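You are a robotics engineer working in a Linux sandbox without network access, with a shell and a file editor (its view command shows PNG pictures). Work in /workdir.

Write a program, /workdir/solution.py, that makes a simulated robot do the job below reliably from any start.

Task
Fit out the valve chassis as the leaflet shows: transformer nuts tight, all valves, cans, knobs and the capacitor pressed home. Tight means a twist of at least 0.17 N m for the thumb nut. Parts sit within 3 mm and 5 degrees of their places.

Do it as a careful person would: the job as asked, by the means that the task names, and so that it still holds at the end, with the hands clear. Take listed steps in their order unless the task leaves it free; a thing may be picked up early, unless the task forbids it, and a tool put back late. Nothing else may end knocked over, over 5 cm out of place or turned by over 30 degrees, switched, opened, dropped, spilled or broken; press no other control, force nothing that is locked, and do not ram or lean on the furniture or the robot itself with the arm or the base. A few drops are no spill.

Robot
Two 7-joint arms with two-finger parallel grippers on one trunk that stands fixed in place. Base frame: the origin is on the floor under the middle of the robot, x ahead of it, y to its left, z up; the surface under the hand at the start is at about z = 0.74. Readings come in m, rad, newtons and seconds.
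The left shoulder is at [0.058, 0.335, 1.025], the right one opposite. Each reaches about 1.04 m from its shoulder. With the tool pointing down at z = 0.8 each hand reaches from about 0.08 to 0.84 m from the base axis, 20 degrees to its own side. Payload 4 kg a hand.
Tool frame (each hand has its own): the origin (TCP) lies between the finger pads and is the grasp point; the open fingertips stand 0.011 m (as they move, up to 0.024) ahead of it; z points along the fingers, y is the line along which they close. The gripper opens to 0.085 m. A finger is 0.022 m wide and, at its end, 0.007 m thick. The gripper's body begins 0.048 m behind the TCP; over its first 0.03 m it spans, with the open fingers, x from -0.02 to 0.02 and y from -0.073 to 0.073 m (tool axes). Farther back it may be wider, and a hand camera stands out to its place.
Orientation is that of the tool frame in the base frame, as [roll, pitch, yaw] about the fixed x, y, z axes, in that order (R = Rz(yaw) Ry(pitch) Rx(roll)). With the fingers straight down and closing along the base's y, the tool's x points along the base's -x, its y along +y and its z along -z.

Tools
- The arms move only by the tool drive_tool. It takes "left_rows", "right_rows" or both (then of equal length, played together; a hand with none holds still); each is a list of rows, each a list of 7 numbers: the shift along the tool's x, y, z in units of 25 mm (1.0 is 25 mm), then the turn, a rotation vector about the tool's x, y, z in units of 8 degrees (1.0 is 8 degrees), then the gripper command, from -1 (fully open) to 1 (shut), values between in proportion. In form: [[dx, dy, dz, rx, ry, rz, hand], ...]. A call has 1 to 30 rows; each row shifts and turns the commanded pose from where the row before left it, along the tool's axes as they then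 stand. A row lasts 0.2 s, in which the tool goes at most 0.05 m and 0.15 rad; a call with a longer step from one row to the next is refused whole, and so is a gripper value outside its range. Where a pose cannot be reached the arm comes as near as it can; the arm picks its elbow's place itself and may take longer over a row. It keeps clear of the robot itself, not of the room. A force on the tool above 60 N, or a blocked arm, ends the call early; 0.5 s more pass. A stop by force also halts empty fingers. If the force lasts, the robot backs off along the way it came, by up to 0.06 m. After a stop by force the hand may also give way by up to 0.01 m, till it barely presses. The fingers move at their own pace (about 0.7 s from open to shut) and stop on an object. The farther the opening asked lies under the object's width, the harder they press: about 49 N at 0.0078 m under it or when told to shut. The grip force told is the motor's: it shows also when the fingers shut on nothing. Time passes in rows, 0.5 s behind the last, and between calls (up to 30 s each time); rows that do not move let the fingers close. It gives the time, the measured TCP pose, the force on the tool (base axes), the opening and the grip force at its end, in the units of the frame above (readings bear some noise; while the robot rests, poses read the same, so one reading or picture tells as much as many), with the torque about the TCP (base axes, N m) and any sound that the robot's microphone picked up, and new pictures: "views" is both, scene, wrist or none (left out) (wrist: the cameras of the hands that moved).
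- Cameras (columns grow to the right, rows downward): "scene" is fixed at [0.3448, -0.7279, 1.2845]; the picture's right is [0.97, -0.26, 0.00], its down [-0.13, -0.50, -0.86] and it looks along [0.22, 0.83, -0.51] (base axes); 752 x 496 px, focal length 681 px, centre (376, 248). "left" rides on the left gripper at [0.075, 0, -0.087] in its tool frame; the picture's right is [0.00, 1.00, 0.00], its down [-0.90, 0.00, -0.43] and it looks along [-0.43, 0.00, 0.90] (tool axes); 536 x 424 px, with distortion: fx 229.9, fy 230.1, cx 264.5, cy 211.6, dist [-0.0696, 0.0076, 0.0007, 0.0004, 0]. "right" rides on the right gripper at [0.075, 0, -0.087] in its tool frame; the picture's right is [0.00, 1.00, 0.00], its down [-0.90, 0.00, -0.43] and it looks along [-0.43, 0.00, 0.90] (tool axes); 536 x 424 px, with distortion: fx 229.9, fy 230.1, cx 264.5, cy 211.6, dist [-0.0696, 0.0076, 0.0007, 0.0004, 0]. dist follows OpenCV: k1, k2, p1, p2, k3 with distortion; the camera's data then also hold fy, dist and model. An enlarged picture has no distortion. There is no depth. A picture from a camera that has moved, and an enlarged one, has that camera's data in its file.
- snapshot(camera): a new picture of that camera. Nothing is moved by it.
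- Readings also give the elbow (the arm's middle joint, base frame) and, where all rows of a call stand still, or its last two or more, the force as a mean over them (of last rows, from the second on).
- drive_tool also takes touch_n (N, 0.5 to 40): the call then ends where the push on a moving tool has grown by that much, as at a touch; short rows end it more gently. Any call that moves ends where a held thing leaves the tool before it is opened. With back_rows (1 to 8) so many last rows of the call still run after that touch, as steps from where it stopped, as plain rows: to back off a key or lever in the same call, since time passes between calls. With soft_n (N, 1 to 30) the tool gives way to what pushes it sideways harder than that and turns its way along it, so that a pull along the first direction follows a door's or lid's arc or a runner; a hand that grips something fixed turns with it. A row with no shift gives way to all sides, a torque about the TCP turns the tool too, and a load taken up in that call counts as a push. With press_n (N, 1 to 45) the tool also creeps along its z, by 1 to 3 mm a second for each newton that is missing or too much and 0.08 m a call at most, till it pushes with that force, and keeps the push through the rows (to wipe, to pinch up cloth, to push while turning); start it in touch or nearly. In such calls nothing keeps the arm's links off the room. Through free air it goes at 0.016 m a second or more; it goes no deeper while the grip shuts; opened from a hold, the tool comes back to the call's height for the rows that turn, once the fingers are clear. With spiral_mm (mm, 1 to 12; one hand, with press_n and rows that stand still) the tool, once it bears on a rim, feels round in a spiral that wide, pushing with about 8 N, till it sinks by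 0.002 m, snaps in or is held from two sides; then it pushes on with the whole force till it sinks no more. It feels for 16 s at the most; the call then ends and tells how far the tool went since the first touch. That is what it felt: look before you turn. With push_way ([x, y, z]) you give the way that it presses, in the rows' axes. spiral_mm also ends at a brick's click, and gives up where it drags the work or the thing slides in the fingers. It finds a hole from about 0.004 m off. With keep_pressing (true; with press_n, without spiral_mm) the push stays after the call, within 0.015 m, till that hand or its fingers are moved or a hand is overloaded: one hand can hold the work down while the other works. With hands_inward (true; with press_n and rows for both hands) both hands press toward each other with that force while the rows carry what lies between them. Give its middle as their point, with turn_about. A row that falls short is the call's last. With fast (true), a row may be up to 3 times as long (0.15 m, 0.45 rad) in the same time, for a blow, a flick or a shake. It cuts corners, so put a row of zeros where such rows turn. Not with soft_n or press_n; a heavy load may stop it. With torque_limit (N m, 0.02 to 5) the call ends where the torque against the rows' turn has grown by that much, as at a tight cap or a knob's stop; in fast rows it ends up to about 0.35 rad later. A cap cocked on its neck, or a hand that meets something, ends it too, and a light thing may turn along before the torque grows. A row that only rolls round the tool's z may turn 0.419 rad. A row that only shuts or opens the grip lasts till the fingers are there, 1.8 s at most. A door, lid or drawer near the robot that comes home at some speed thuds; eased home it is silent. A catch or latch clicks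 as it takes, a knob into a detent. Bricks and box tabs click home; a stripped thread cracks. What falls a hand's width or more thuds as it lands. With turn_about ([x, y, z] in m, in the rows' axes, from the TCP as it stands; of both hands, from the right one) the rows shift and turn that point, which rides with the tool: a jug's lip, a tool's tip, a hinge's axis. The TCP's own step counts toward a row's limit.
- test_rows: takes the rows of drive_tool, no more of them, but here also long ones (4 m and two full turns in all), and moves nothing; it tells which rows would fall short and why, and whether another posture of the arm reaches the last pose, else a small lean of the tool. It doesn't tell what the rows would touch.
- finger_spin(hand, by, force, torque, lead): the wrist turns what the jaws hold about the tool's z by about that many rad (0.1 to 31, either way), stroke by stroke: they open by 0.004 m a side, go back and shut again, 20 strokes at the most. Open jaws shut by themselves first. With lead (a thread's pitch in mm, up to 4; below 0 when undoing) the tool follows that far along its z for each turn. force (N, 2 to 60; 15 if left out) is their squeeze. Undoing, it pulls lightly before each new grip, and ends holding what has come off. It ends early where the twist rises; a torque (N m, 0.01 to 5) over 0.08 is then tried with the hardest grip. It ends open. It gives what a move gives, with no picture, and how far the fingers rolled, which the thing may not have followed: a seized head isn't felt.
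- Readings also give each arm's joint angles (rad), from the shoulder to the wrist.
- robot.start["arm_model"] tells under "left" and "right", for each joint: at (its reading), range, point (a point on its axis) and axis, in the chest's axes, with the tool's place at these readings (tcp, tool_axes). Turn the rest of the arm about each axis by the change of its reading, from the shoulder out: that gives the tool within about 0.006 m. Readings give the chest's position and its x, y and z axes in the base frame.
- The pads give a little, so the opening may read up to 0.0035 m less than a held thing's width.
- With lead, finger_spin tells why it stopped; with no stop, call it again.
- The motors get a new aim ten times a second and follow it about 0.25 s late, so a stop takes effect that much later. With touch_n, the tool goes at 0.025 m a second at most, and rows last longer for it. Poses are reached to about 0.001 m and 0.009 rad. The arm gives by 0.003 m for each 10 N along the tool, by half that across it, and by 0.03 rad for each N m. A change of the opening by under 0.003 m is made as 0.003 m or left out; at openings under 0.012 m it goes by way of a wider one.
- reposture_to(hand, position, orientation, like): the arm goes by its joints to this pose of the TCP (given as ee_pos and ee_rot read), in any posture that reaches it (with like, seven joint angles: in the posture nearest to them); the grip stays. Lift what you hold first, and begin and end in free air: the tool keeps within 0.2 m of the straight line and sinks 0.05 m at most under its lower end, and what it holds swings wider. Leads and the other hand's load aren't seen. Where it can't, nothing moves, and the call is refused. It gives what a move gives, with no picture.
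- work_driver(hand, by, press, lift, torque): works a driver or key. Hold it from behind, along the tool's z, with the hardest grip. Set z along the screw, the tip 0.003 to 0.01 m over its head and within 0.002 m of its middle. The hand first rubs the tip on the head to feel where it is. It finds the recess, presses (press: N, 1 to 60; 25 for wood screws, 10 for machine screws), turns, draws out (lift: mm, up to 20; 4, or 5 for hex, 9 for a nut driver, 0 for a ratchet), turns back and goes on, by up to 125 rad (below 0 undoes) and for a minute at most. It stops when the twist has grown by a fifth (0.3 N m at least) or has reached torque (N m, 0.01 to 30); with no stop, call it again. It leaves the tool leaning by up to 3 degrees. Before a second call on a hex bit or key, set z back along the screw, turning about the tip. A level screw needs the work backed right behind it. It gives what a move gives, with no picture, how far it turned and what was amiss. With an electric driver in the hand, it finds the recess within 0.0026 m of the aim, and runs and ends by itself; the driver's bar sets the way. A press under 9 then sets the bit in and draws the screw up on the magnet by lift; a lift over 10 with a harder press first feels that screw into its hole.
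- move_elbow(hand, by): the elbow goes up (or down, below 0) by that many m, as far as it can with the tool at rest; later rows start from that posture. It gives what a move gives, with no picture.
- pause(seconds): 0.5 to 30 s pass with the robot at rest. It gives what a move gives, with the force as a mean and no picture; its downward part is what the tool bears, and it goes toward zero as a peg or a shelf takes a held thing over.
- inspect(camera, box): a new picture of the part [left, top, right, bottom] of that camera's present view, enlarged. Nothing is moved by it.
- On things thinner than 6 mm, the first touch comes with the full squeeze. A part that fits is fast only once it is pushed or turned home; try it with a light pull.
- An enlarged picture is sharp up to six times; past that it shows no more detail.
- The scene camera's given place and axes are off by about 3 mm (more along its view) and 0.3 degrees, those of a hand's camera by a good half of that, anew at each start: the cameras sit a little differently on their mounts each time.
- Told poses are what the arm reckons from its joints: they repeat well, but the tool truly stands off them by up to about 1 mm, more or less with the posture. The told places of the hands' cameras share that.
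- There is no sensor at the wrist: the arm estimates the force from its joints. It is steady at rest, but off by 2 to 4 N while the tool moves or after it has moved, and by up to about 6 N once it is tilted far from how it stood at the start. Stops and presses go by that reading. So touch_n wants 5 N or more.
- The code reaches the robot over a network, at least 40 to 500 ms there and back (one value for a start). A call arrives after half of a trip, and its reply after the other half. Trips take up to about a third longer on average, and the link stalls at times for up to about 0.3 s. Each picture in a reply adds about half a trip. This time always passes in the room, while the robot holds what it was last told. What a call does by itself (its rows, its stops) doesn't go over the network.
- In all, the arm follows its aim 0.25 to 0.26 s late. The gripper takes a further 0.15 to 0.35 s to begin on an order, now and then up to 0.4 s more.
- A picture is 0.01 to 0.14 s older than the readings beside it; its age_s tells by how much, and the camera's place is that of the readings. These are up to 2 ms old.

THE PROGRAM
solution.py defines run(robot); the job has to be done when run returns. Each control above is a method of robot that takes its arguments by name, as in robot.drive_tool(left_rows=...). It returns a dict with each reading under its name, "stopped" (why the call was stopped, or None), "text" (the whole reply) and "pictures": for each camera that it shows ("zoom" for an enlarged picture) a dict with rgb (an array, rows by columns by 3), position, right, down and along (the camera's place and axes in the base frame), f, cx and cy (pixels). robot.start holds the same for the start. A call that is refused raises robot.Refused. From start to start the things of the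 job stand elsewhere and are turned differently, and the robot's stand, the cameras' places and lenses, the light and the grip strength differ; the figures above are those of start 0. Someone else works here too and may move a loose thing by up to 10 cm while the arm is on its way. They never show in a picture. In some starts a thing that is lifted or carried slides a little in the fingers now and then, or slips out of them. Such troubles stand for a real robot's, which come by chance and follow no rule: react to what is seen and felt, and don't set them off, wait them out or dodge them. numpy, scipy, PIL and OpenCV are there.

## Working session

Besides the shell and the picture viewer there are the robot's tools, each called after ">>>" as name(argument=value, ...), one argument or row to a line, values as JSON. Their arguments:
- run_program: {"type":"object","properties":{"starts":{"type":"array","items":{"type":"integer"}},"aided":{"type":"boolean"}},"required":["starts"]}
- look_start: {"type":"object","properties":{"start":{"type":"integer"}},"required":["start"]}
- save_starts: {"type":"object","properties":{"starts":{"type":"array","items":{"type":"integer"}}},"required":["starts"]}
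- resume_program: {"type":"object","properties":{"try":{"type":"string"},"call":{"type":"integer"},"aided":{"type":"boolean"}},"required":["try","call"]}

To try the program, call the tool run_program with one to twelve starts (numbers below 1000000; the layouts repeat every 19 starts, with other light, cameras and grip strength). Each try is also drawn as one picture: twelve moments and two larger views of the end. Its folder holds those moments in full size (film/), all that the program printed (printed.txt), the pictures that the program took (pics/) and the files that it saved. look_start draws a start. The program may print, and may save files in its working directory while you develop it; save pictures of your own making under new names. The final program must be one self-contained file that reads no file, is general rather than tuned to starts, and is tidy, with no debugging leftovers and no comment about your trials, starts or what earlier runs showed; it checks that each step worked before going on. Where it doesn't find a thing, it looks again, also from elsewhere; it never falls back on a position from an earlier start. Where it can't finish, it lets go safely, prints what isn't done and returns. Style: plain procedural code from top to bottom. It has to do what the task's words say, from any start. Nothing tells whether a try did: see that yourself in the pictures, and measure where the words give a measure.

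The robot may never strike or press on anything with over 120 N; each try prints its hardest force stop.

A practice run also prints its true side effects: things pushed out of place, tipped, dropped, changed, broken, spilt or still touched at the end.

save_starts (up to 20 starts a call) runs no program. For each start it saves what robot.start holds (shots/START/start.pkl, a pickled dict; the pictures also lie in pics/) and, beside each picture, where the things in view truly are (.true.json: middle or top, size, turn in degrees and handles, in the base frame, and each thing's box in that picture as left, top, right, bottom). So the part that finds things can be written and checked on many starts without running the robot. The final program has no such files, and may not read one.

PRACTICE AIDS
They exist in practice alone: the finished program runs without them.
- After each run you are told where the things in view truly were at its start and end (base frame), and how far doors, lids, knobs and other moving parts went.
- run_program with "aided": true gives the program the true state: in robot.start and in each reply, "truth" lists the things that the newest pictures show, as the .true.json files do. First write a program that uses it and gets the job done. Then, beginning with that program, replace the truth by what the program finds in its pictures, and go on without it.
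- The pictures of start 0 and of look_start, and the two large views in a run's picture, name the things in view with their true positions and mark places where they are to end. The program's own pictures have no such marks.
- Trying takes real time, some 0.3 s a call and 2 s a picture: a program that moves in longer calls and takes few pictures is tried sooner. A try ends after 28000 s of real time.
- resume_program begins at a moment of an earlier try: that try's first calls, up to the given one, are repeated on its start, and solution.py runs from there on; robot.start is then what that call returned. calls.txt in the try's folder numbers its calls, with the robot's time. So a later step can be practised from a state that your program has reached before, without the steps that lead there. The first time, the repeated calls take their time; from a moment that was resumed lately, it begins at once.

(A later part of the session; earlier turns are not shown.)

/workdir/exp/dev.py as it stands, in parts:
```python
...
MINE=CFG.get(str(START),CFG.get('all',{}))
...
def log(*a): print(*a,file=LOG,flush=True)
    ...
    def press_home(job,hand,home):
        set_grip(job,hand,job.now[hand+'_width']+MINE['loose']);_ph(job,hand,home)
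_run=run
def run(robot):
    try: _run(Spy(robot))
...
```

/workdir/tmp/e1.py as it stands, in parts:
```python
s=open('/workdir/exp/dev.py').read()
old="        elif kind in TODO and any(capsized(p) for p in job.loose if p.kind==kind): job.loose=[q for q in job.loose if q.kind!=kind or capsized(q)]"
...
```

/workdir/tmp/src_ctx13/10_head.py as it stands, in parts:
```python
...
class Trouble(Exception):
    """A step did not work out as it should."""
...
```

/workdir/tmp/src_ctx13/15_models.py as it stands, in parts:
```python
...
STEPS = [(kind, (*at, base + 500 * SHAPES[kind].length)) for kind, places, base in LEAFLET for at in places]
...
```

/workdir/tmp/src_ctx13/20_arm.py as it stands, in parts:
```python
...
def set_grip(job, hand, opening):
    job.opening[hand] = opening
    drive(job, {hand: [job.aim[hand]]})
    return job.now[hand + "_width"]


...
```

```bash
cd /workdir && cat exp/cfg.json && diff -r src tmp/src_ctx13; grep -m3 -B1 -A4 "press_home>set_grip" runs/039_start357/log.txt | sed -e 's/ J\[[^]]*\]//g' -e "s/STOP.*/STOP/" | cut -c1-200 | head -24; for s in 356 357 358 359; do echo == $s; grep -E "TROUBLE|REFUSED|finish_in_place|large valve \[" runs/039_start$s/log.txt | grep -v "before\|after\|picked" | sed -e 's/ J\[[^]]*\]//g' | cut -c1-130 | tail -12; done
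```

```text
{"all":{"steps":[4],"loose":0.0002}}
diff -r src/70_act.py tmp/src_ctx13/70_act.py
154c154
< def press(job, hand, force, rows=5, slant=PRESS_SLANT):
---
> def press(job, hand, force, rows=5):
158c158
<     way = unit(slant * unit((SHOULDER[hand] - job.aim[hand][0]) * [1, 1, 0]) - UP)
---
>     way = unit(PRESS_SLANT * unit((SHOULDER[hand] - job.aim[hand][0]) * [1, 1, 0]) - UP)
239,240c239
<     slant = PRESS_SLANT / 2 if model.dome else PRESS_SLANT
<     if not heard(job, "snap") and not press(job, hand, 45, rows=15, slant=slant):
---
>     if not heard(job, "snap") and not press(job, hand, 45, rows=15):
255,256d253
<         if hold.kind == "screening can" and 0.009 < height_above(job, hand, home) < 0.03:
<             push(job, hand, -UP, 12, 5)
  home [0.6459 0.1338 0.8609] chassis [0.5929 0.0961 0.74  ] -90.11
52 114.7 press_home>set_grip drive 1  L [0.6459 0.1337 0.9194] F[1.0, 0.3, -0.5] w0.0296 g0.1  
53 115.6 press_home>press_home>lower drive 1  L [0.6457 0.1344 0.8789] F[-0.4, 0.8, -0.9] w0.0296 g0.0  
54 117.5 press_home>press_home>lower drive 7 {'touch_n': 6} L [0.6458 0.134  0.8485] F[-0.1, 1.0, 0.3] w0.0296 g0.1  
REFUSED drive_tool press_home>press_home>press>push 0.066 is not a number from 1 to 45
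55 119.0 withdraw drive 4  L [0.6454 0.1341 0.9204] F[-1.3, 0.0, -1.4] w0.0296 g0.1  
--
  home [0.646  0.1337 0.8582] chassis [0.5932 0.096  0.74  ] -90.15
103 214.3 press_home>set_grip drive 1  L [0.6453 0.1341 0.9179] F[0.0, 1.2, 0.0] w0.03 g0.1  
104 215.3 press_home>press_home>lower drive 1  L [0.6454 0.1338 0.876 ] F[-0.9, 0.7, -0.2] w0.03 g0.0  
105 217.2 press_home>press_home>lower drive 7 {'touch_n': 6} L [0.6457 0.1333 0.8459] F[0.7, -0.8, -0.2] w0.03 g0.1  
REFUSED drive_tool press_home>press_home>press>push 0.066 is not a number from 1 to 45
106 218.7 withdraw drive 4  L [0.6455 0.1334 0.9187] F[-0.4, 0.0, -2.1] w0.03 g0.0  
--
  home [0.6459 0.1336 0.8613] chassis [0.5929 0.096  0.74  ] -90.2
155 311.9 press_home>set_grip drive 1  L [0.6457 0.1339 0.9209] F[1.0, -0.1, -0.1] w0.0296 g0.1  
156 312.6 press_home>press_home>lower drive 1  L [0.6462 0.1335 0.8798] F[1.2, -0.8, 1.3] w0.0296 g0.1  
157 314.6 press_home>press_home>lower drive 7 {'touch_n': 6} L [0.6457 0.1335 0.8478] F[1.5, 0.4, 0.1] w0.0296 g0.1  
REFUSED drive_tool press_home>press_home>press>push 0.066 is not a number from 1 to 45
158 316.0 withdraw drive 4  L [0.6459 0.1341 0.9207] F[0.4, 0.7, 0.1] w0.0296 g0.0  
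== 356
   large valve [0.4624 0.0656 0.8005] ax[-0.41 -0.91  0.  ] fit 0.64
REFUSED drive_tool press_home>press_home>press>push 0.066 is not a number from 1 to 45
   large valve [0.4632 0.0699 0.8005] ax[-0.31 -0.95  0.  ] fit 0.62
REFUSED drive_tool press_home>press_home>press>push 0.0 is not a number from 1 to 45
   large valve [0.3879 0.2399 0.7555] ax[-0.5   0.87  0.  ] fit 0.69
REFUSED drive_tool press_home>press_home>press>push 0.066 is not a number from 1 to 45
   large valve [0.4636 0.1653 0.8355] ax[0. 0. 1.] fit 0.57
REFUSED drive_tool press_home>press_home>press>push 0.066 is not a number from 1 to 45
   large valve [0.4506 0.2546 0.7555] ax[-0.88  0.48  0.  ] fit 0.68
REFUSED drive_tool press_home>press_home>press>push 0.66 is not a number from 1 to 45
   large valve [ 0.5199 -0.4209  0.7845] ax[-0. -0.  1.] fit 0.68
REFUSED drive_tool press_home>press_home>press>push 0.066 is not a number from 1 to 45
== 357
   large valve [0.6189 0.0807 0.8005] ax[-0.1  -0.99  0.  ] fit 0.69
REFUSED drive_tool press_home>press_home>press>push 0.0 is not a number from 1 to 45
   large valve [0.6174 0.0761 0.8005] ax[-0. -1.  0.] fit 0.73
REFUSED drive_tool press_home>press_home>press>push 0.066 is not a number from 1 to 45
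   large valve [0.6445 0.1329 0.8355] ax[0. 0. 1.] fit 0.68
REFUSED drive_tool press_home>press_home>press>push 0.066 is not a number from 1 to 45
   large valve [0.5896 0.182  0.8005] ax[-1.  0.  0.] fit 0.79
REFUSED drive_tool press_home>press_home>press>push 0.132 is not a number from 1 to 45
   large valve [0.6156 0.0869 0.8005] ax[-0.78 -0.63  0.  ] fit 0.73
!!! TROUBLE something is in the way of the fingers
   large valve [0.402  0.0253 0.7555] ax[-0.59  0.81  0.  ] fit 0.74
REFUSED drive_tool press_home>press_home>press>push 0.132 is not a number from 1 to 45
== 358
   large valve [0.4792 0.1901 0.8005] ax[ 0.63 -0.78  0.  ] fit 0.51
REFUSED drive_tool press_home>press_home>press>push 0.0 is not a number from 1 to 45
   large valve [0.4684 0.179  0.8005] ax[ 0.28 -0.96  0.  ] fit 0.54
!!! TROUBLE the large valve slipped out of the fingers
   large valve [0.3015 0.3142 0.7555] ax[ 0.94 -0.33  0.  ] fit 0.63
REFUSED drive_tool press_home>press_home>press>push 0.46199999999999997 is not a number from 1 to 45
   large valve [0.4008 0.001  0.7845] ax[ 0. -0.  1.] fit 0.63
REFUSED drive_tool press_home>press_home>press>push 0.066 is not a number from 1 to 45
   large valve [0.4043 0.3404 0.7555] ax[-0.28  0.96  0.  ] fit 0.63
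REFUSED drive_tool press_home>press_home>press>push 0.066 is not a number from 1 to 45
   large valve [0.3484 0.2888 0.7555] ax[1.   0.03 0.  ] fit 0.31
!!! TROUBLE the large valve had to be drawn into the open
== 359
   large valve [ 0.5183 -0.042   0.7555] ax[-1.  0.  0.] fit 0.76
REFUSED drive_tool press_home>press_home>press>push 0.066 is not a number from 1 to 45
   large valve [0.6104 0.16   0.8005] ax[-0.21  0.98  0.  ] fit 0.75
!!! TROUBLE the large valve slipped out of the fingers
   large valve [0.6098 0.1581 0.8005] ax[-0.18  0.98  0.  ] fit 0.78
REFUSED drive_tool press_home>press_home>press>push 0.0 is not a number from 1 to 45
   large valve [0.5219 0.1247 0.8005] ax[-1.   -0.08  0.  ] fit 0.52
REFUSED drive_tool press_home>press_home>press>push 0.0 is not a number from 1 to 45
   large valve [0.5103 0.124  0.8005] ax[-0.99 -0.1   0.  ] fit 0.72
REFUSED drive_tool press_home>press_home>press>push 0.7260000000000001 is not a number from 1 to 45
   large valve [ 0.3591 -0.0802  0.7555] ax[-0.69  0.73  0.  ] fit 0.72
REFUSED drive_tool press_home>press_home>press>push 0.0 is not a number from 1 to 45
```

```bash
cd /workdir && python3 - <<'E'
s=open('/workdir/exp/dev.py').read()
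s=s.replace("set_grip(job,hand,job.now[hand+'_width']+MINE['loose']);_ph(job,hand,home)","""set_grip(job,hand,job.now[hand+'_width']+MINE['loose'])
        if job.now[hand+'_grip_force']<5: log('loose too loose');job.fitted+=STEPS;raise Trouble('test')
        _ph(job,hand,home)""")
open('/workdir/exp/dev.py','w').write(s)
E
echo '{"all":{"steps":[4],"loose":-0.0012}}' > exp/cfg.json; ./build.sh src/90_run.py exp/dev.py
```

```text
(no output)
```

>>> run_program(
  starts=[356,357,358,359],
  aided=true,
)

```text
start 356: the program ran to its end; ended at 161 s after 69 calls; force stops 0; side effects: none; picture: runs/040_start356/film.png
truly, at the start (base frame, m): valve chassis middle [0.498, 0.107, 0.785], turned -6.0 degrees; mains transformer middle [0.477, 0.299, 0.758], turned -29.0 degrees; small valve middle [0.489, -0.059, 0.749], turned 159.0 degrees; small valve middle [0.607, -0.333, 0.749], turned 100.0 degrees; small valve middle [0.585, -0.022, 0.749], turned 64.0 degrees; tall valve middle [0.804, -0.168, 0.751], turned 87.0 degrees; tall valve middle [0.694, -0.323, 0.751], turned -87.0 degrees; tall valve middle [0.755, -0.209, 0.751], turned 13.0 degrees; large valve middle [0.798, -0.078, 0.755], turned 98.0 degrees; copper coil can middle [0.48, 0.533, 0.753], turned -143.0 degrees; copper coil can middle [0.743, 0.118, 0.753], turned 145.0 degrees; smoothing capacitor middle [0.473, 0.631, 0.755], turned 36.0 degrees; screening can middle [0.404, -0.071, 0.753], turned 169.0 degrees; screening can middle [0.699, -0.123, 0.769], turned -98.0 degrees; screening can middle [0.747, -0.004, 0.753], turned -48.0 degrees; control knob middle [0.691, 0.565, 0.749], turned 99.0 degrees
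truly, at the end (base frame, m): valve chassis middle [0.498, 0.107, 0.785], turned -6.0 degrees; mains transformer middle [0.477, 0.299, 0.758], turned -29.0 degrees; small valve middle [0.489, -0.059, 0.749], turned 159.0 degrees; small valve middle [0.607, -0.333, 0.749], turned 100.0 degrees; small valve middle [0.585, -0.022, 0.749], turned 64.0 degrees; tall valve middle [0.804, -0.168, 0.751], turned 87.0 degrees; tall valve middle [0.694, -0.323, 0.751], turned -87.0 degrees; tall valve middle [0.755, -0.209, 0.751], turned 13.0 degrees; large valve middle [0.405, 0.139, 0.801], turned -84.0 degrees; copper coil can middle [0.48, 0.533, 0.753], turned -143.0 degrees; copper coil can middle [0.743, 0.118, 0.753], turned 145.0 degrees; smoothing capacitor middle [0.473, 0.631, 0.755], turned 36.0 degrees; screening can middle [0.404, -0.071, 0.753], turned 169.0 degrees; screening can middle [0.699, -0.123, 0.769], turned -98.0 degrees; screening can middle [0.747, -0.004, 0.753], turned -48.0 degrees; control knob middle [0.691, 0.565, 0.749], turned 99.0 degrees
Setback: test.

start 357: the program ran to its end; ended at 127 s after 58 calls; force stops 0; side effects: none; picture: runs/040_start357/film.png
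truly, at the start (base frame, m): valve chassis middle [0.593, 0.096, 0.785], turned -90.0 degrees; mains transformer middle [0.719, 0.457, 0.758], turned -85.0 degrees; small valve middle [0.497, -0.141, 0.749], turned 179.0 degrees; small valve middle [0.638, -0.397, 0.749], turned -157.0 degrees; small valve middle [0.675, -0.144, 0.749], turned 168.0 degrees; tall valve middle [0.513, -0.261, 0.751], turned 175.0 degrees; tall valve middle [0.733, -0.103, 0.751], turned -63.0 degrees; tall valve middle [0.705, -0.372, 0.751], turned -47.0 degrees; large valve middle [0.342, -0.091, 0.755], turned -170.0 degrees; copper coil can middle [0.464, 0.505, 0.753], turned 133.0 degrees; copper coil can middle [0.485, 0.3, 0.753], turned -4.0 degrees; smoothing capacitor middle [0.655, 0.328, 0.755], turned 117.0 degrees; screening can middle [0.914, -0.147, 0.753], turned 131.0 degrees; screening can middle [0.812, -0.152, 0.769], turned -114.0 degrees; screening can middle [0.778, -0.225, 0.753], turned 87.0 degrees; control knob middle [0.74, 0.229, 0.749], turned 18.0 degrees
truly, at the end (base frame, m): valve chassis middle [0.593, 0.096, 0.785], turned -90.0 degrees; mains transformer middle [0.719, 0.457, 0.758], turned -85.0 degrees; small valve middle [0.497, -0.141, 0.749], turned 179.0 degrees; small valve middle [0.638, -0.397, 0.749], turned -157.0 degrees; small valve middle [0.675, -0.144, 0.749], turned 168.0 degrees; tall valve middle [0.513, -0.261, 0.751], turned 175.0 degrees; tall valve middle [0.733, -0.103, 0.751], turned -63.0 degrees; tall valve middle [0.705, -0.372, 0.751], turned -47.0 degrees; large valve middle [0.759, 0.058, 0.755], turned -100.0 degrees; copper coil can middle [0.464, 0.505, 0.753], turned 133.0 degrees; copper coil can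 middle [0.485, 0.3, 0.753], turned -4.0 degrees; smoothing capacitor middle [0.655, 0.328, 0.755], turned 117.0 degrees; screening can middle [0.914, -0.147, 0.753], turned 131.0 degrees; screening can middle [0.812, -0.152, 0.769], turned -114.0 degrees; screening can middle [0.778, -0.225, 0.753], turned 87.0 degrees; control knob middle [0.74, 0.229, 0.749], turned 18.0 degrees
Setback: test.

start 358: the program ran to its end; ended at 149 s after 60 calls; force stops 0; side effects: none; picture: runs/040_start358/film.png
truly, at the start (base frame, m): valve chassis middle [0.478, 0.227, 0.785], turned 18.0 degrees; mains transformer middle [0.756, 0.637, 0.758], turned -86.0 degrees; small valve middle [0.739, 0.077, 0.749], turned 93.0 degrees; small valve middle [0.762, -0.24, 0.749], turned -153.0 degrees; small valve middle [0.721, -0.224, 0.749], turned 129.0 degrees; tall valve middle [0.503, -0.075, 0.751], turned 171.0 degrees; tall valve middle [0.767, -0.105, 0.751], turned -125.0 degrees; tall valve middle [0.696, 0.031, 0.751], turned 111.0 degrees; large valve middle [0.516, -0.274, 0.755], turned -134.0 degrees; copper coil can middle [0.677, 0.523, 0.753], turned -28.0 degrees; copper coil can middle [0.416, 0.577, 0.753], turned -128.0 degrees; smoothing capacitor middle [0.38, 0.453, 0.755], turned -32.0 degrees; screening can middle [0.792, -0.003, 0.753], turned -24.0 degrees; screening can middle [0.697, 0.146, 0.753], turned -60.0 degrees; screening can middle [0.71, -0.12, 0.753], turned 27.0 degrees; control knob middle [0.444, 0.381, 0.749], turned 173.0 degrees
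truly, at the end (base frame, m): valve chassis middle [0.478, 0.227, 0.785], turned 18.0 degrees; mains transformer middle [0.756, 0.637, 0.758], turned -86.0 degrees; small valve middle [0.739, 0.077, 0.749], turned 93.0 degrees; small valve middle [0.762, -0.24, 0.749], turned -153.0 degrees; small valve middle [0.721, -0.224, 0.749], turned 129.0 degrees; tall valve middle [0.503, -0.075, 0.751], turned 171.0 degrees; tall valve middle [0.767, -0.105, 0.751], turned -125.0 degrees; tall valve middle [0.696, 0.031, 0.751], turned 111.0 degrees; large valve middle [0.39, 0.252, 0.827], turned -83.0 degrees; copper coil can middle [0.677, 0.523, 0.753], turned -28.0 degrees; copper coil can middle [0.416, 0.577, 0.753], turned -128.0 degrees; smoothing capacitor middle [0.38, 0.453, 0.755], turned -32.0 degrees; screening can middle [0.792, -0.003, 0.753], turned -24.0 degrees; screening can middle [0.697, 0.146, 0.753], turned -60.0 degrees; screening can middle [0.71, -0.12, 0.753], turned 27.0 degrees; control knob middle [0.444, 0.381, 0.749], turned 173.0 degrees
Setback: test.

start 359: the program ran to its end; ended at 146 s after 57 calls; force stops 0; side effects: none; picture: runs/040_start359/film.png
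truly, at the start (base frame, m): valve chassis middle [0.533, 0.15, 0.785], turned 179.0 degrees; mains transformer middle [0.856, 0.422, 0.758], turned -12.0 degrees; small valve middle [0.541, -0.247, 0.749], turned -14.0 degrees; small valve middle [0.749, -0.049, 0.749], turned 168.0 degrees; small valve middle [0.73, 0.023, 0.749], turned -48.0 degrees; tall valve middle [0.641, -0.023, 0.751], turned -22.0 degrees; tall valve middle [0.682, 0.041, 0.751], turned 124.0 degrees; tall valve middle [0.746, -0.159, 0.751], turned -88.0 degrees; large valve middle [0.477, -0.381, 0.755], turned -76.0 degrees; copper coil can middle [0.638, 0.296, 0.753], turned 44.0 degrees; copper coil can middle [0.732, 0.3, 0.753], turned 131.0 degrees; smoothing capacitor middle [0.614, 0.566, 0.755], turned 4.0 degrees; screening can middle [0.513, -0.008, 0.753], turned -26.0 degrees; screening can middle [0.419, -0.054, 0.753], turned 43.0 degrees; screening can middle [0.894, -0.235, 0.753], turned 158.0 degrees; control knob middle [0.427, 0.364, 0.749], turned 162.0 degrees
truly, at the end (base frame, m): valve chassis middle [0.533, 0.15, 0.785], turned 179.0 degrees; mains transformer middle [0.856, 0.422, 0.758], turned -12.0 degrees; small valve middle [0.541, -0.247, 0.749], turned -14.0 degrees; small valve middle [0.749, -0.049, 0.749], turned 168.0 degrees; small valve middle [0.73, 0.023, 0.749], turned -48.0 degrees; tall valve middle [0.641, -0.023, 0.751], turned -22.0 degrees; tall valve middle [0.682, 0.041, 0.751], turned 124.0 degrees; tall valve middle [0.746, -0.159, 0.751], turned -88.0 degrees; large valve middle [0.582, 0.022, 0.755], turned 139.0 degrees; copper coil can middle [0.638, 0.296, 0.753], turned 44.0 degrees; copper coil can middle [0.732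, 0.3, 0.753], turned 131.0 degrees; smoothing capacitor middle [0.614, 0.566, 0.755], turned 4.0 degrees; screening can middle [0.508, -0.018, 0.753], turned -118.0 degrees; screening can middle [0.419, -0.054, 0.753], turned 43.0 degrees; screening can middle [0.894, -0.235, 0.753], turned 158.0 degrees; control knob middle [0.427, 0.364, 0.749], turned 162.0 degrees
Setback: test.
```

```bash
cd /workdir && grep -h -B3 "press_home>set_grip" runs/040_start35[67]/log.txt | sed -e 's/ J\[[^]]*\]//g' | cut -c1-200; echo '{"356":{"steps":[4],"loose":-0.002},"357":{"steps":[4],"loose":-0.0028},"358":{"steps":[4],"loose":-0.0034},"359":{"steps":[4],"loose":-0.004}}' > exp/cfg.json
```

```text
61 approach>look PIC left
62 144.6 approach drive 1  L [0.4649 0.1629 0.9205] F[0.0, -1.7, -1.1] w0.0292 g65.0  
  home [0.4646 0.164  0.8598] chassis [0.4973 0.1083 0.74  ] -5.96
63 146.1 press_home>set_grip drive 1  L [0.4648 0.163  0.9206] F[-0.3, -0.9, -0.7] w0.0281 g0.0  
--
50 approach>look PIC left
51 112.8 approach drive 1  L [0.6454 0.1341 0.9203] F[-1.1, -0.3, 0.0] w0.0292 g60.5  
  home [0.6448 0.1339 0.8615] chassis [0.5927 0.096  0.74  ] -90.11
52 114.3 press_home>set_grip drive 1  L [0.6453 0.1339 0.9203] F[-1.0, 0.7, 0.3] w0.0278 g0.0  
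```

>>> run_program(
  starts=[356,357,358,359],
  aided=true,
)

```text
start 356: the program ran to its end; ended at 158 s after 69 calls; force stops 0; side effects: none; picture: runs/041_start356/film.png
truly, at the start (base frame, m): valve chassis middle [0.498, 0.107, 0.785], turned -6.0 degrees; mains transformer middle [0.477, 0.299, 0.758], turned -29.0 degrees; small valve middle [0.489, -0.059, 0.749], turned 159.0 degrees; small valve middle [0.607, -0.333, 0.749], turned 100.0 degrees; small valve middle [0.585, -0.022, 0.749], turned 64.0 degrees; tall valve middle [0.804, -0.168, 0.751], turned 87.0 degrees; tall valve middle [0.694, -0.323, 0.751], turned -87.0 degrees; tall valve middle [0.755, -0.209, 0.751], turned 13.0 degrees; large valve middle [0.798, -0.078, 0.755], turned 98.0 degrees; copper coil can middle [0.48, 0.533, 0.753], turned -143.0 degrees; copper coil can middle [0.743, 0.118, 0.753], turned 145.0 degrees; smoothing capacitor middle [0.473, 0.631, 0.755], turned 36.0 degrees; screening can middle [0.404, -0.071, 0.753], turned 169.0 degrees; screening can middle [0.699, -0.123, 0.769], turned -98.0 degrees; screening can middle [0.747, -0.004, 0.753], turned -48.0 degrees; control knob middle [0.691, 0.565, 0.749], turned 99.0 degrees
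truly, at the end (base frame, m): valve chassis middle [0.498, 0.107, 0.785], turned -6.0 degrees; mains transformer middle [0.477, 0.299, 0.758], turned -29.0 degrees; small valve middle [0.489, -0.059, 0.749], turned 159.0 degrees; small valve middle [0.607, -0.333, 0.749], turned 100.0 degrees; small valve middle [0.585, -0.022, 0.749], turned 64.0 degrees; tall valve middle [0.804, -0.168, 0.751], turned 87.0 degrees; tall valve middle [0.694, -0.323, 0.751], turned -87.0 degrees; tall valve middle [0.755, -0.209, 0.751], turned 13.0 degrees; large valve middle [0.509, 0.135, 0.805], turned -166.0 degrees; copper coil can middle [0.48, 0.533, 0.753], turned -143.0 degrees; copper coil can middle [0.743, 0.118, 0.753], turned 145.0 degrees; smoothing capacitor middle [0.473, 0.631, 0.755], turned 36.0 degrees; screening can middle [0.404, -0.071, 0.753], turned 169.0 degrees; screening can middle [0.699, -0.123, 0.769], turned -98.0 degrees; screening can middle [0.747, -0.004, 0.753], turned -48.0 degrees; control knob middle [0.691, 0.565, 0.749], turned 99.0 degrees
Setback: test.

start 357: the program ran to its end; ended at 132 s after 63 calls; force stops 0; side effects: none; picture: runs/041_start357/film.png
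truly, at the start (base frame, m): valve chassis middle [0.593, 0.096, 0.785], turned -90.0 degrees; mains transformer middle [0.719, 0.457, 0.758], turned -85.0 degrees; small valve middle [0.497, -0.141, 0.749], turned 179.0 degrees; small valve middle [0.638, -0.397, 0.749], turned -157.0 degrees; small valve middle [0.675, -0.144, 0.749], turned 168.0 degrees; tall valve middle [0.513, -0.261, 0.751], turned 175.0 degrees; tall valve middle [0.733, -0.103, 0.751], turned -63.0 degrees; tall valve middle [0.705, -0.372, 0.751], turned -47.0 degrees; large valve middle [0.342, -0.091, 0.755], turned -170.0 degrees; copper coil can middle [0.464, 0.505, 0.753], turned 133.0 degrees; copper coil can middle [0.485, 0.3, 0.753], turned -4.0 degrees; smoothing capacitor middle [0.655, 0.328, 0.755], turned 117.0 degrees; screening can middle [0.914, -0.147, 0.753], turned 131.0 degrees; screening can middle [0.812, -0.152, 0.769], turned -114.0 degrees; screening can middle [0.778, -0.225, 0.753], turned 87.0 degrees; control knob middle [0.74, 0.229, 0.749], turned 18.0 degrees
truly, at the end (base frame, m): valve chassis middle [0.593, 0.096, 0.785], turned -90.0 degrees; mains transformer middle [0.719, 0.457, 0.758], turned -85.0 degrees; small valve middle [0.497, -0.141, 0.749], turned 179.0 degrees; small valve middle [0.638, -0.397, 0.749], turned -157.0 degrees; small valve middle [0.675, -0.144, 0.749], turned 168.0 degrees; tall valve middle [0.513, -0.261, 0.751], turned 175.0 degrees; tall valve middle [0.733, -0.103, 0.751], turned -63.0 degrees; tall valve middle [0.705, -0.372, 0.751], turned -47.0 degrees; large valve middle [0.645, 0.134, 0.832], turned -83.0 degrees; copper coil can middle [0.464, 0.505, 0.753], turned 133.0 degrees; copper coil can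 middle [0.485, 0.3, 0.753], turned -4.0 degrees; smoothing capacitor middle [0.655, 0.328, 0.755], turned 117.0 degrees; screening can middle [0.914, -0.147, 0.753], turned 131.0 degrees; screening can middle [0.812, -0.152, 0.769], turned -114.0 degrees; screening can middle [0.778, -0.225, 0.753], turned 87.0 degrees; control knob middle [0.74, 0.229, 0.749], turned 18.0 degrees

start 358: the program ran to its end; ended at 154 s after 65 calls; force stops 0; side effects: none; picture: runs/041_start358/film.png
truly, at the start (base frame, m): valve chassis middle [0.478, 0.227, 0.785], turned 18.0 degrees; mains transformer middle [0.756, 0.637, 0.758], turned -86.0 degrees; small valve middle [0.739, 0.077, 0.749], turned 93.0 degrees; small valve middle [0.762, -0.24, 0.749], turned -153.0 degrees; small valve middle [0.721, -0.224, 0.749], turned 129.0 degrees; tall valve middle [0.503, -0.075, 0.751], turned 171.0 degrees; tall valve middle [0.767, -0.105, 0.751], turned -125.0 degrees; tall valve middle [0.696, 0.031, 0.751], turned 111.0 degrees; large valve middle [0.516, -0.274, 0.755], turned -134.0 degrees; copper coil can middle [0.677, 0.523, 0.753], turned -28.0 degrees; copper coil can middle [0.416, 0.577, 0.753], turned -128.0 degrees; smoothing capacitor middle [0.38, 0.453, 0.755], turned -32.0 degrees; screening can middle [0.792, -0.003, 0.753], turned -24.0 degrees; screening can middle [0.697, 0.146, 0.753], turned -60.0 degrees; screening can middle [0.71, -0.12, 0.753], turned 27.0 degrees; control knob middle [0.444, 0.381, 0.749], turned 173.0 degrees
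truly, at the end (base frame, m): valve chassis middle [0.478, 0.227, 0.785], turned 18.0 degrees; mains transformer middle [0.756, 0.637, 0.758], turned -86.0 degrees; small valve middle [0.739, 0.077, 0.749], turned 93.0 degrees; small valve middle [0.762, -0.24, 0.749], turned -153.0 degrees; small valve middle [0.721, -0.224, 0.749], turned 129.0 degrees; tall valve middle [0.503, -0.075, 0.751], turned 171.0 degrees; tall valve middle [0.767, -0.105, 0.751], turned -125.0 degrees; tall valve middle [0.696, 0.031, 0.751], turned 111.0 degrees; large valve middle [0.426, 0.265, 0.832], turned -79.0 degrees; copper coil can middle [0.677, 0.523, 0.753], turned -28.0 degrees; copper coil can middle [0.416, 0.577, 0.753], turned -128.0 degrees; smoothing capacitor middle [0.38, 0.453, 0.755], turned -32.0 degrees; screening can middle [0.792, -0.003, 0.753], turned -24.0 degrees; screening can middle [0.697, 0.146, 0.753], turned -60.0 degrees; screening can middle [0.71, -0.12, 0.753], turned 27.0 degrees; control knob middle [0.444, 0.381, 0.749], turned 173.0 degrees

start 359: the program ran to its end; ended at 153 s after 62 calls; force stops 0; side effects: none; picture: runs/041_start359/film.png
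truly, at the start (base frame, m): valve chassis middle [0.533, 0.15, 0.785], turned 179.0 degrees; mains transformer middle [0.856, 0.422, 0.758], turned -12.0 degrees; small valve middle [0.541, -0.247, 0.749], turned -14.0 degrees; small valve middle [0.749, -0.049, 0.749], turned 168.0 degrees; small valve middle [0.73, 0.023, 0.749], turned -48.0 degrees; tall valve middle [0.641, -0.023, 0.751], turned -22.0 degrees; tall valve middle [0.682, 0.041, 0.751], turned 124.0 degrees; tall valve middle [0.746, -0.159, 0.751], turned -88.0 degrees; large valve middle [0.477, -0.381, 0.755], turned -76.0 degrees; copper coil can middle [0.638, 0.296, 0.753], turned 44.0 degrees; copper coil can middle [0.732, 0.3, 0.753], turned 131.0 degrees; smoothing capacitor middle [0.614, 0.566, 0.755], turned 4.0 degrees; screening can middle [0.513, -0.008, 0.753], turned -26.0 degrees; screening can middle [0.419, -0.054, 0.753], turned 43.0 degrees; screening can middle [0.894, -0.235, 0.753], turned 158.0 degrees; control knob middle [0.427, 0.364, 0.749], turned 162.0 degrees
truly, at the end (base frame, m): valve chassis middle [0.533, 0.15, 0.785], turned 179.0 degrees; mains transformer middle [0.856, 0.422, 0.758], turned -12.0 degrees; small valve middle [0.541, -0.247, 0.749], turned -14.0 degrees; small valve middle [0.749, -0.049, 0.749], turned 168.0 degrees; small valve middle [0.73, 0.023, 0.749], turned -48.0 degrees; tall valve middle [0.641, -0.023, 0.751], turned -22.0 degrees; tall valve middle [0.682, 0.041, 0.751], turned 124.0 degrees; tall valve middle [0.746, -0.159, 0.751], turned -88.0 degrees; large valve middle [0.57, 0.097, 0.832], turned -99.0 degrees; copper coil can middle [0.638, 0.296, 0.753], turned 44.0 degrees; copper coil can middle [0.732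, 0.3, 0.753], turned 131.0 degrees; smoothing capacitor middle [0.614, 0.566, 0.755], turned 4.0 degrees; screening can middle [0.513, -0.008, 0.753], turned -26.0 degrees; screening can middle [0.419, -0.054, 0.753], turned 43.0 degrees; screening can middle [0.894, -0.235, 0.753], turned 158.0 degrees; control knob middle [0.427, 0.364, 0.749], turned 162.0 degrees
```

```bash
cd /workdir && for s in 356 357 358 359; do echo == $s; grep -E "press_home|home \[|TROUBLE" runs/041_start$s/log.txt | sed -e 's/ J\[[^]]*\]//g' -e "s/STOP.*/STOP/" -e 's/press_home>//g' | cut -c1-150 | head -14; done
```

```text
== 356
  home [0.462  0.1649 0.8574] chassis [0.4974 0.1081 0.74  ] -5.88
63 142.0 set_grip drive 1  L [0.4603 0.1645 0.9173] F[-1.5, -1.7, 0.0] w0.0276 g0.0  
!!! TROUBLE test
== 357
  home [0.6466 0.1337 0.861 ] chassis [0.5931 0.0961 0.74  ] -90.07
52 112.6 set_grip drive 1  L [0.6467 0.1336 0.9201] F[-1.4, -1.1, -1.7] w0.0296 g21.2  
53 113.4 lower drive 1  L [0.6476 0.1333 0.8821] F[-0.4, -0.5, 1.0] w0.0296 g20.8  
54 115.0 lower drive 7 {'touch_n': 6} L [0.6461 0.1335 0.8668] F[-0.7, 0.5, 1.5] w0.0292 g20.6 STOP
55 116.5 press>push drive 5 {'press_n': 13.596000000000002} L [0.6454 0.1339 0.8643] F[0.5, -0.4, 11.4] w0.0292 g20.6  
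56 117.7 press>push drive 3 {'press_n': 8} L [0.6455 0.1338 0.8642] F[0.1, 0.0, 9.1] w0.0292 g20.7  
57 120.2 press_harder>press>push drive 10 {'press_n': 13.662} L [0.6445 0.134  0.8635] F[-0.1, -0.2, 13.7] w0.0292 g20.3  
58 121.4 press_harder>press>push drive 3 {'press_n': 8} L [0.6447 0.1339 0.8635] F[0.1, -0.7, 8.8] w0.0292 g20.4  
59 125.0 press_harder>press>push drive 15 {'press_n': 45} L [0.6427 0.134  0.8283] F[-1.3, 1.3, 44.6] w0.0311 g25.9  {'heard': 'snap'}
60 126.1 press_harder>press>push drive 3 {'press_n': 8} L [0.6431 0.1339 0.8284] F[4.4, -0.9, 12.0] w0.0311 g25.9  
61 127.5 press_harder>let_go>set_grip drive 1  L [0.643  0.1339 0.8283] F[-0.2, 1.0, 0.0] w0.0396 g0.1  
== 358
  home [0.4263 0.2639 0.8599] chassis [0.4789 0.2259 0.74  ] 17.8
54 131.9 set_grip drive 1  L [0.4254 0.2637 0.9193] F[1.2, 1.2, -1.8] w0.0297 g24.2  
55 132.9 lower drive 1  L [0.4264 0.2639 0.8782] F[1.5, 0.1, -1.0] w0.0297 g24.1  
56 134.8 lower drive 7 {'touch_n': 6} L [0.4259 0.2639 0.8652] F[0.1, 0.8, 0.3] w0.0297 g21.0 STOP
57 136.7 press>push drive 5 {'press_n': 13.860000000000001} L [0.4255 0.264  0.862 ] F[0.9, 0.6, 13.8] w0.0297 g21.9  
58 138.1 press>push drive 3 {'press_n': 8} L [0.4257 0.2639 0.8619] F[0.8, 1.4, 8.5] w0.0297 g21.3  
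59 140.9 press_harder>press>push drive 10 {'press_n': 14.058000000000002} L [0.4255 0.264  0.8618] F[0.4, 1.0, 14.6] w0.0297 g21.0  
60 142.4 press_harder>press>push drive 3 {'press_n': 8} L [0.4256 0.2641 0.8618] F[0.9, 0.2, 8.4] w0.0297 g20.8  
61 146.2 press_harder>press>push drive 15 {'press_n': 45} L [0.4241 0.2649 0.8285] F[3.7, 1.7, 44.2] w0.0314 g27.4  {'heard': 'snap'}
62 147.6 press_harder>press>push drive 3 {'press_n': 8} L [0.4242 0.2649 0.8285] F[5.7, -0.3, 6.3] w0.0314 g27.1  
63 149.7 press_harder>let_go>set_grip drive 1  L [0.4242 0.2649 0.8285] F[0.4, -0.1, 0.2] w0.0393 g0.0  
== 359
  home [0.5707 0.0971 0.8589] chassis [0.5333 0.1505 0.74  ] 178.58
51 128.8 set_grip drive 1  L [0.5707 0.0966 0.9172] F[-0.3, 1.1, -0.4] w0.0296 g20.9  
52 130.1 lower drive 1  L [0.5702 0.0969 0.8773] F[0.2, 0.6, -0.9] w0.0296 g19.6  
53 132.0 lower drive 7 {'touch_n': 6} L [0.5708 0.0976 0.8658] F[0.8, 0.5, 2.2] w0.0296 g19.7 STOP
54 134.0 press>push drive 5 {'press_n': 13.002} L [0.5698 0.0978 0.8634] F[1.3, 0.6, 10.5] w0.0296 g19.8  
55 135.5 press>push drive 3 {'press_n': 8} L [0.5698 0.0978 0.8633] F[1.6, 0.4, 7.9] w0.0296 g20.0  
56 138.5 press_harder>press>push drive 10 {'press_n': 13.200000000000001} L [0.5693 0.0979 0.8626] F[1.2, 0.7, 13.5] w0.0296 g20.2  
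57 140.0 press_harder>press>push drive 3 {'press_n': 8} L [0.5695 0.0979 0.8626] F[1.6, 0.1, 8.4] w0.0296 g19.8  
58 144.0 press_harder>press>push drive 15 {'press_n': 45} L [0.5688 0.0983 0.8295] F[3.0, 0.1, 41.4] w0.0303 g31.2  {'heard': 'snap'}
59 145.5 press_harder>press>push drive 3 {'press_n': 8} L [0.569  0.0982 0.8295] F[7.2, -1.5, 9.1] w0.0303 g31.6  
60 147.5 press_harder>let_go>set_grip drive 1  L [0.5689 0.0982 0.8294] F[0.6, 0.7, 0.0] w0.0385 g0.1  
```

```bash
cd /workdir && echo '{}' > exp/cfg.json
```

```text
(no output)
```

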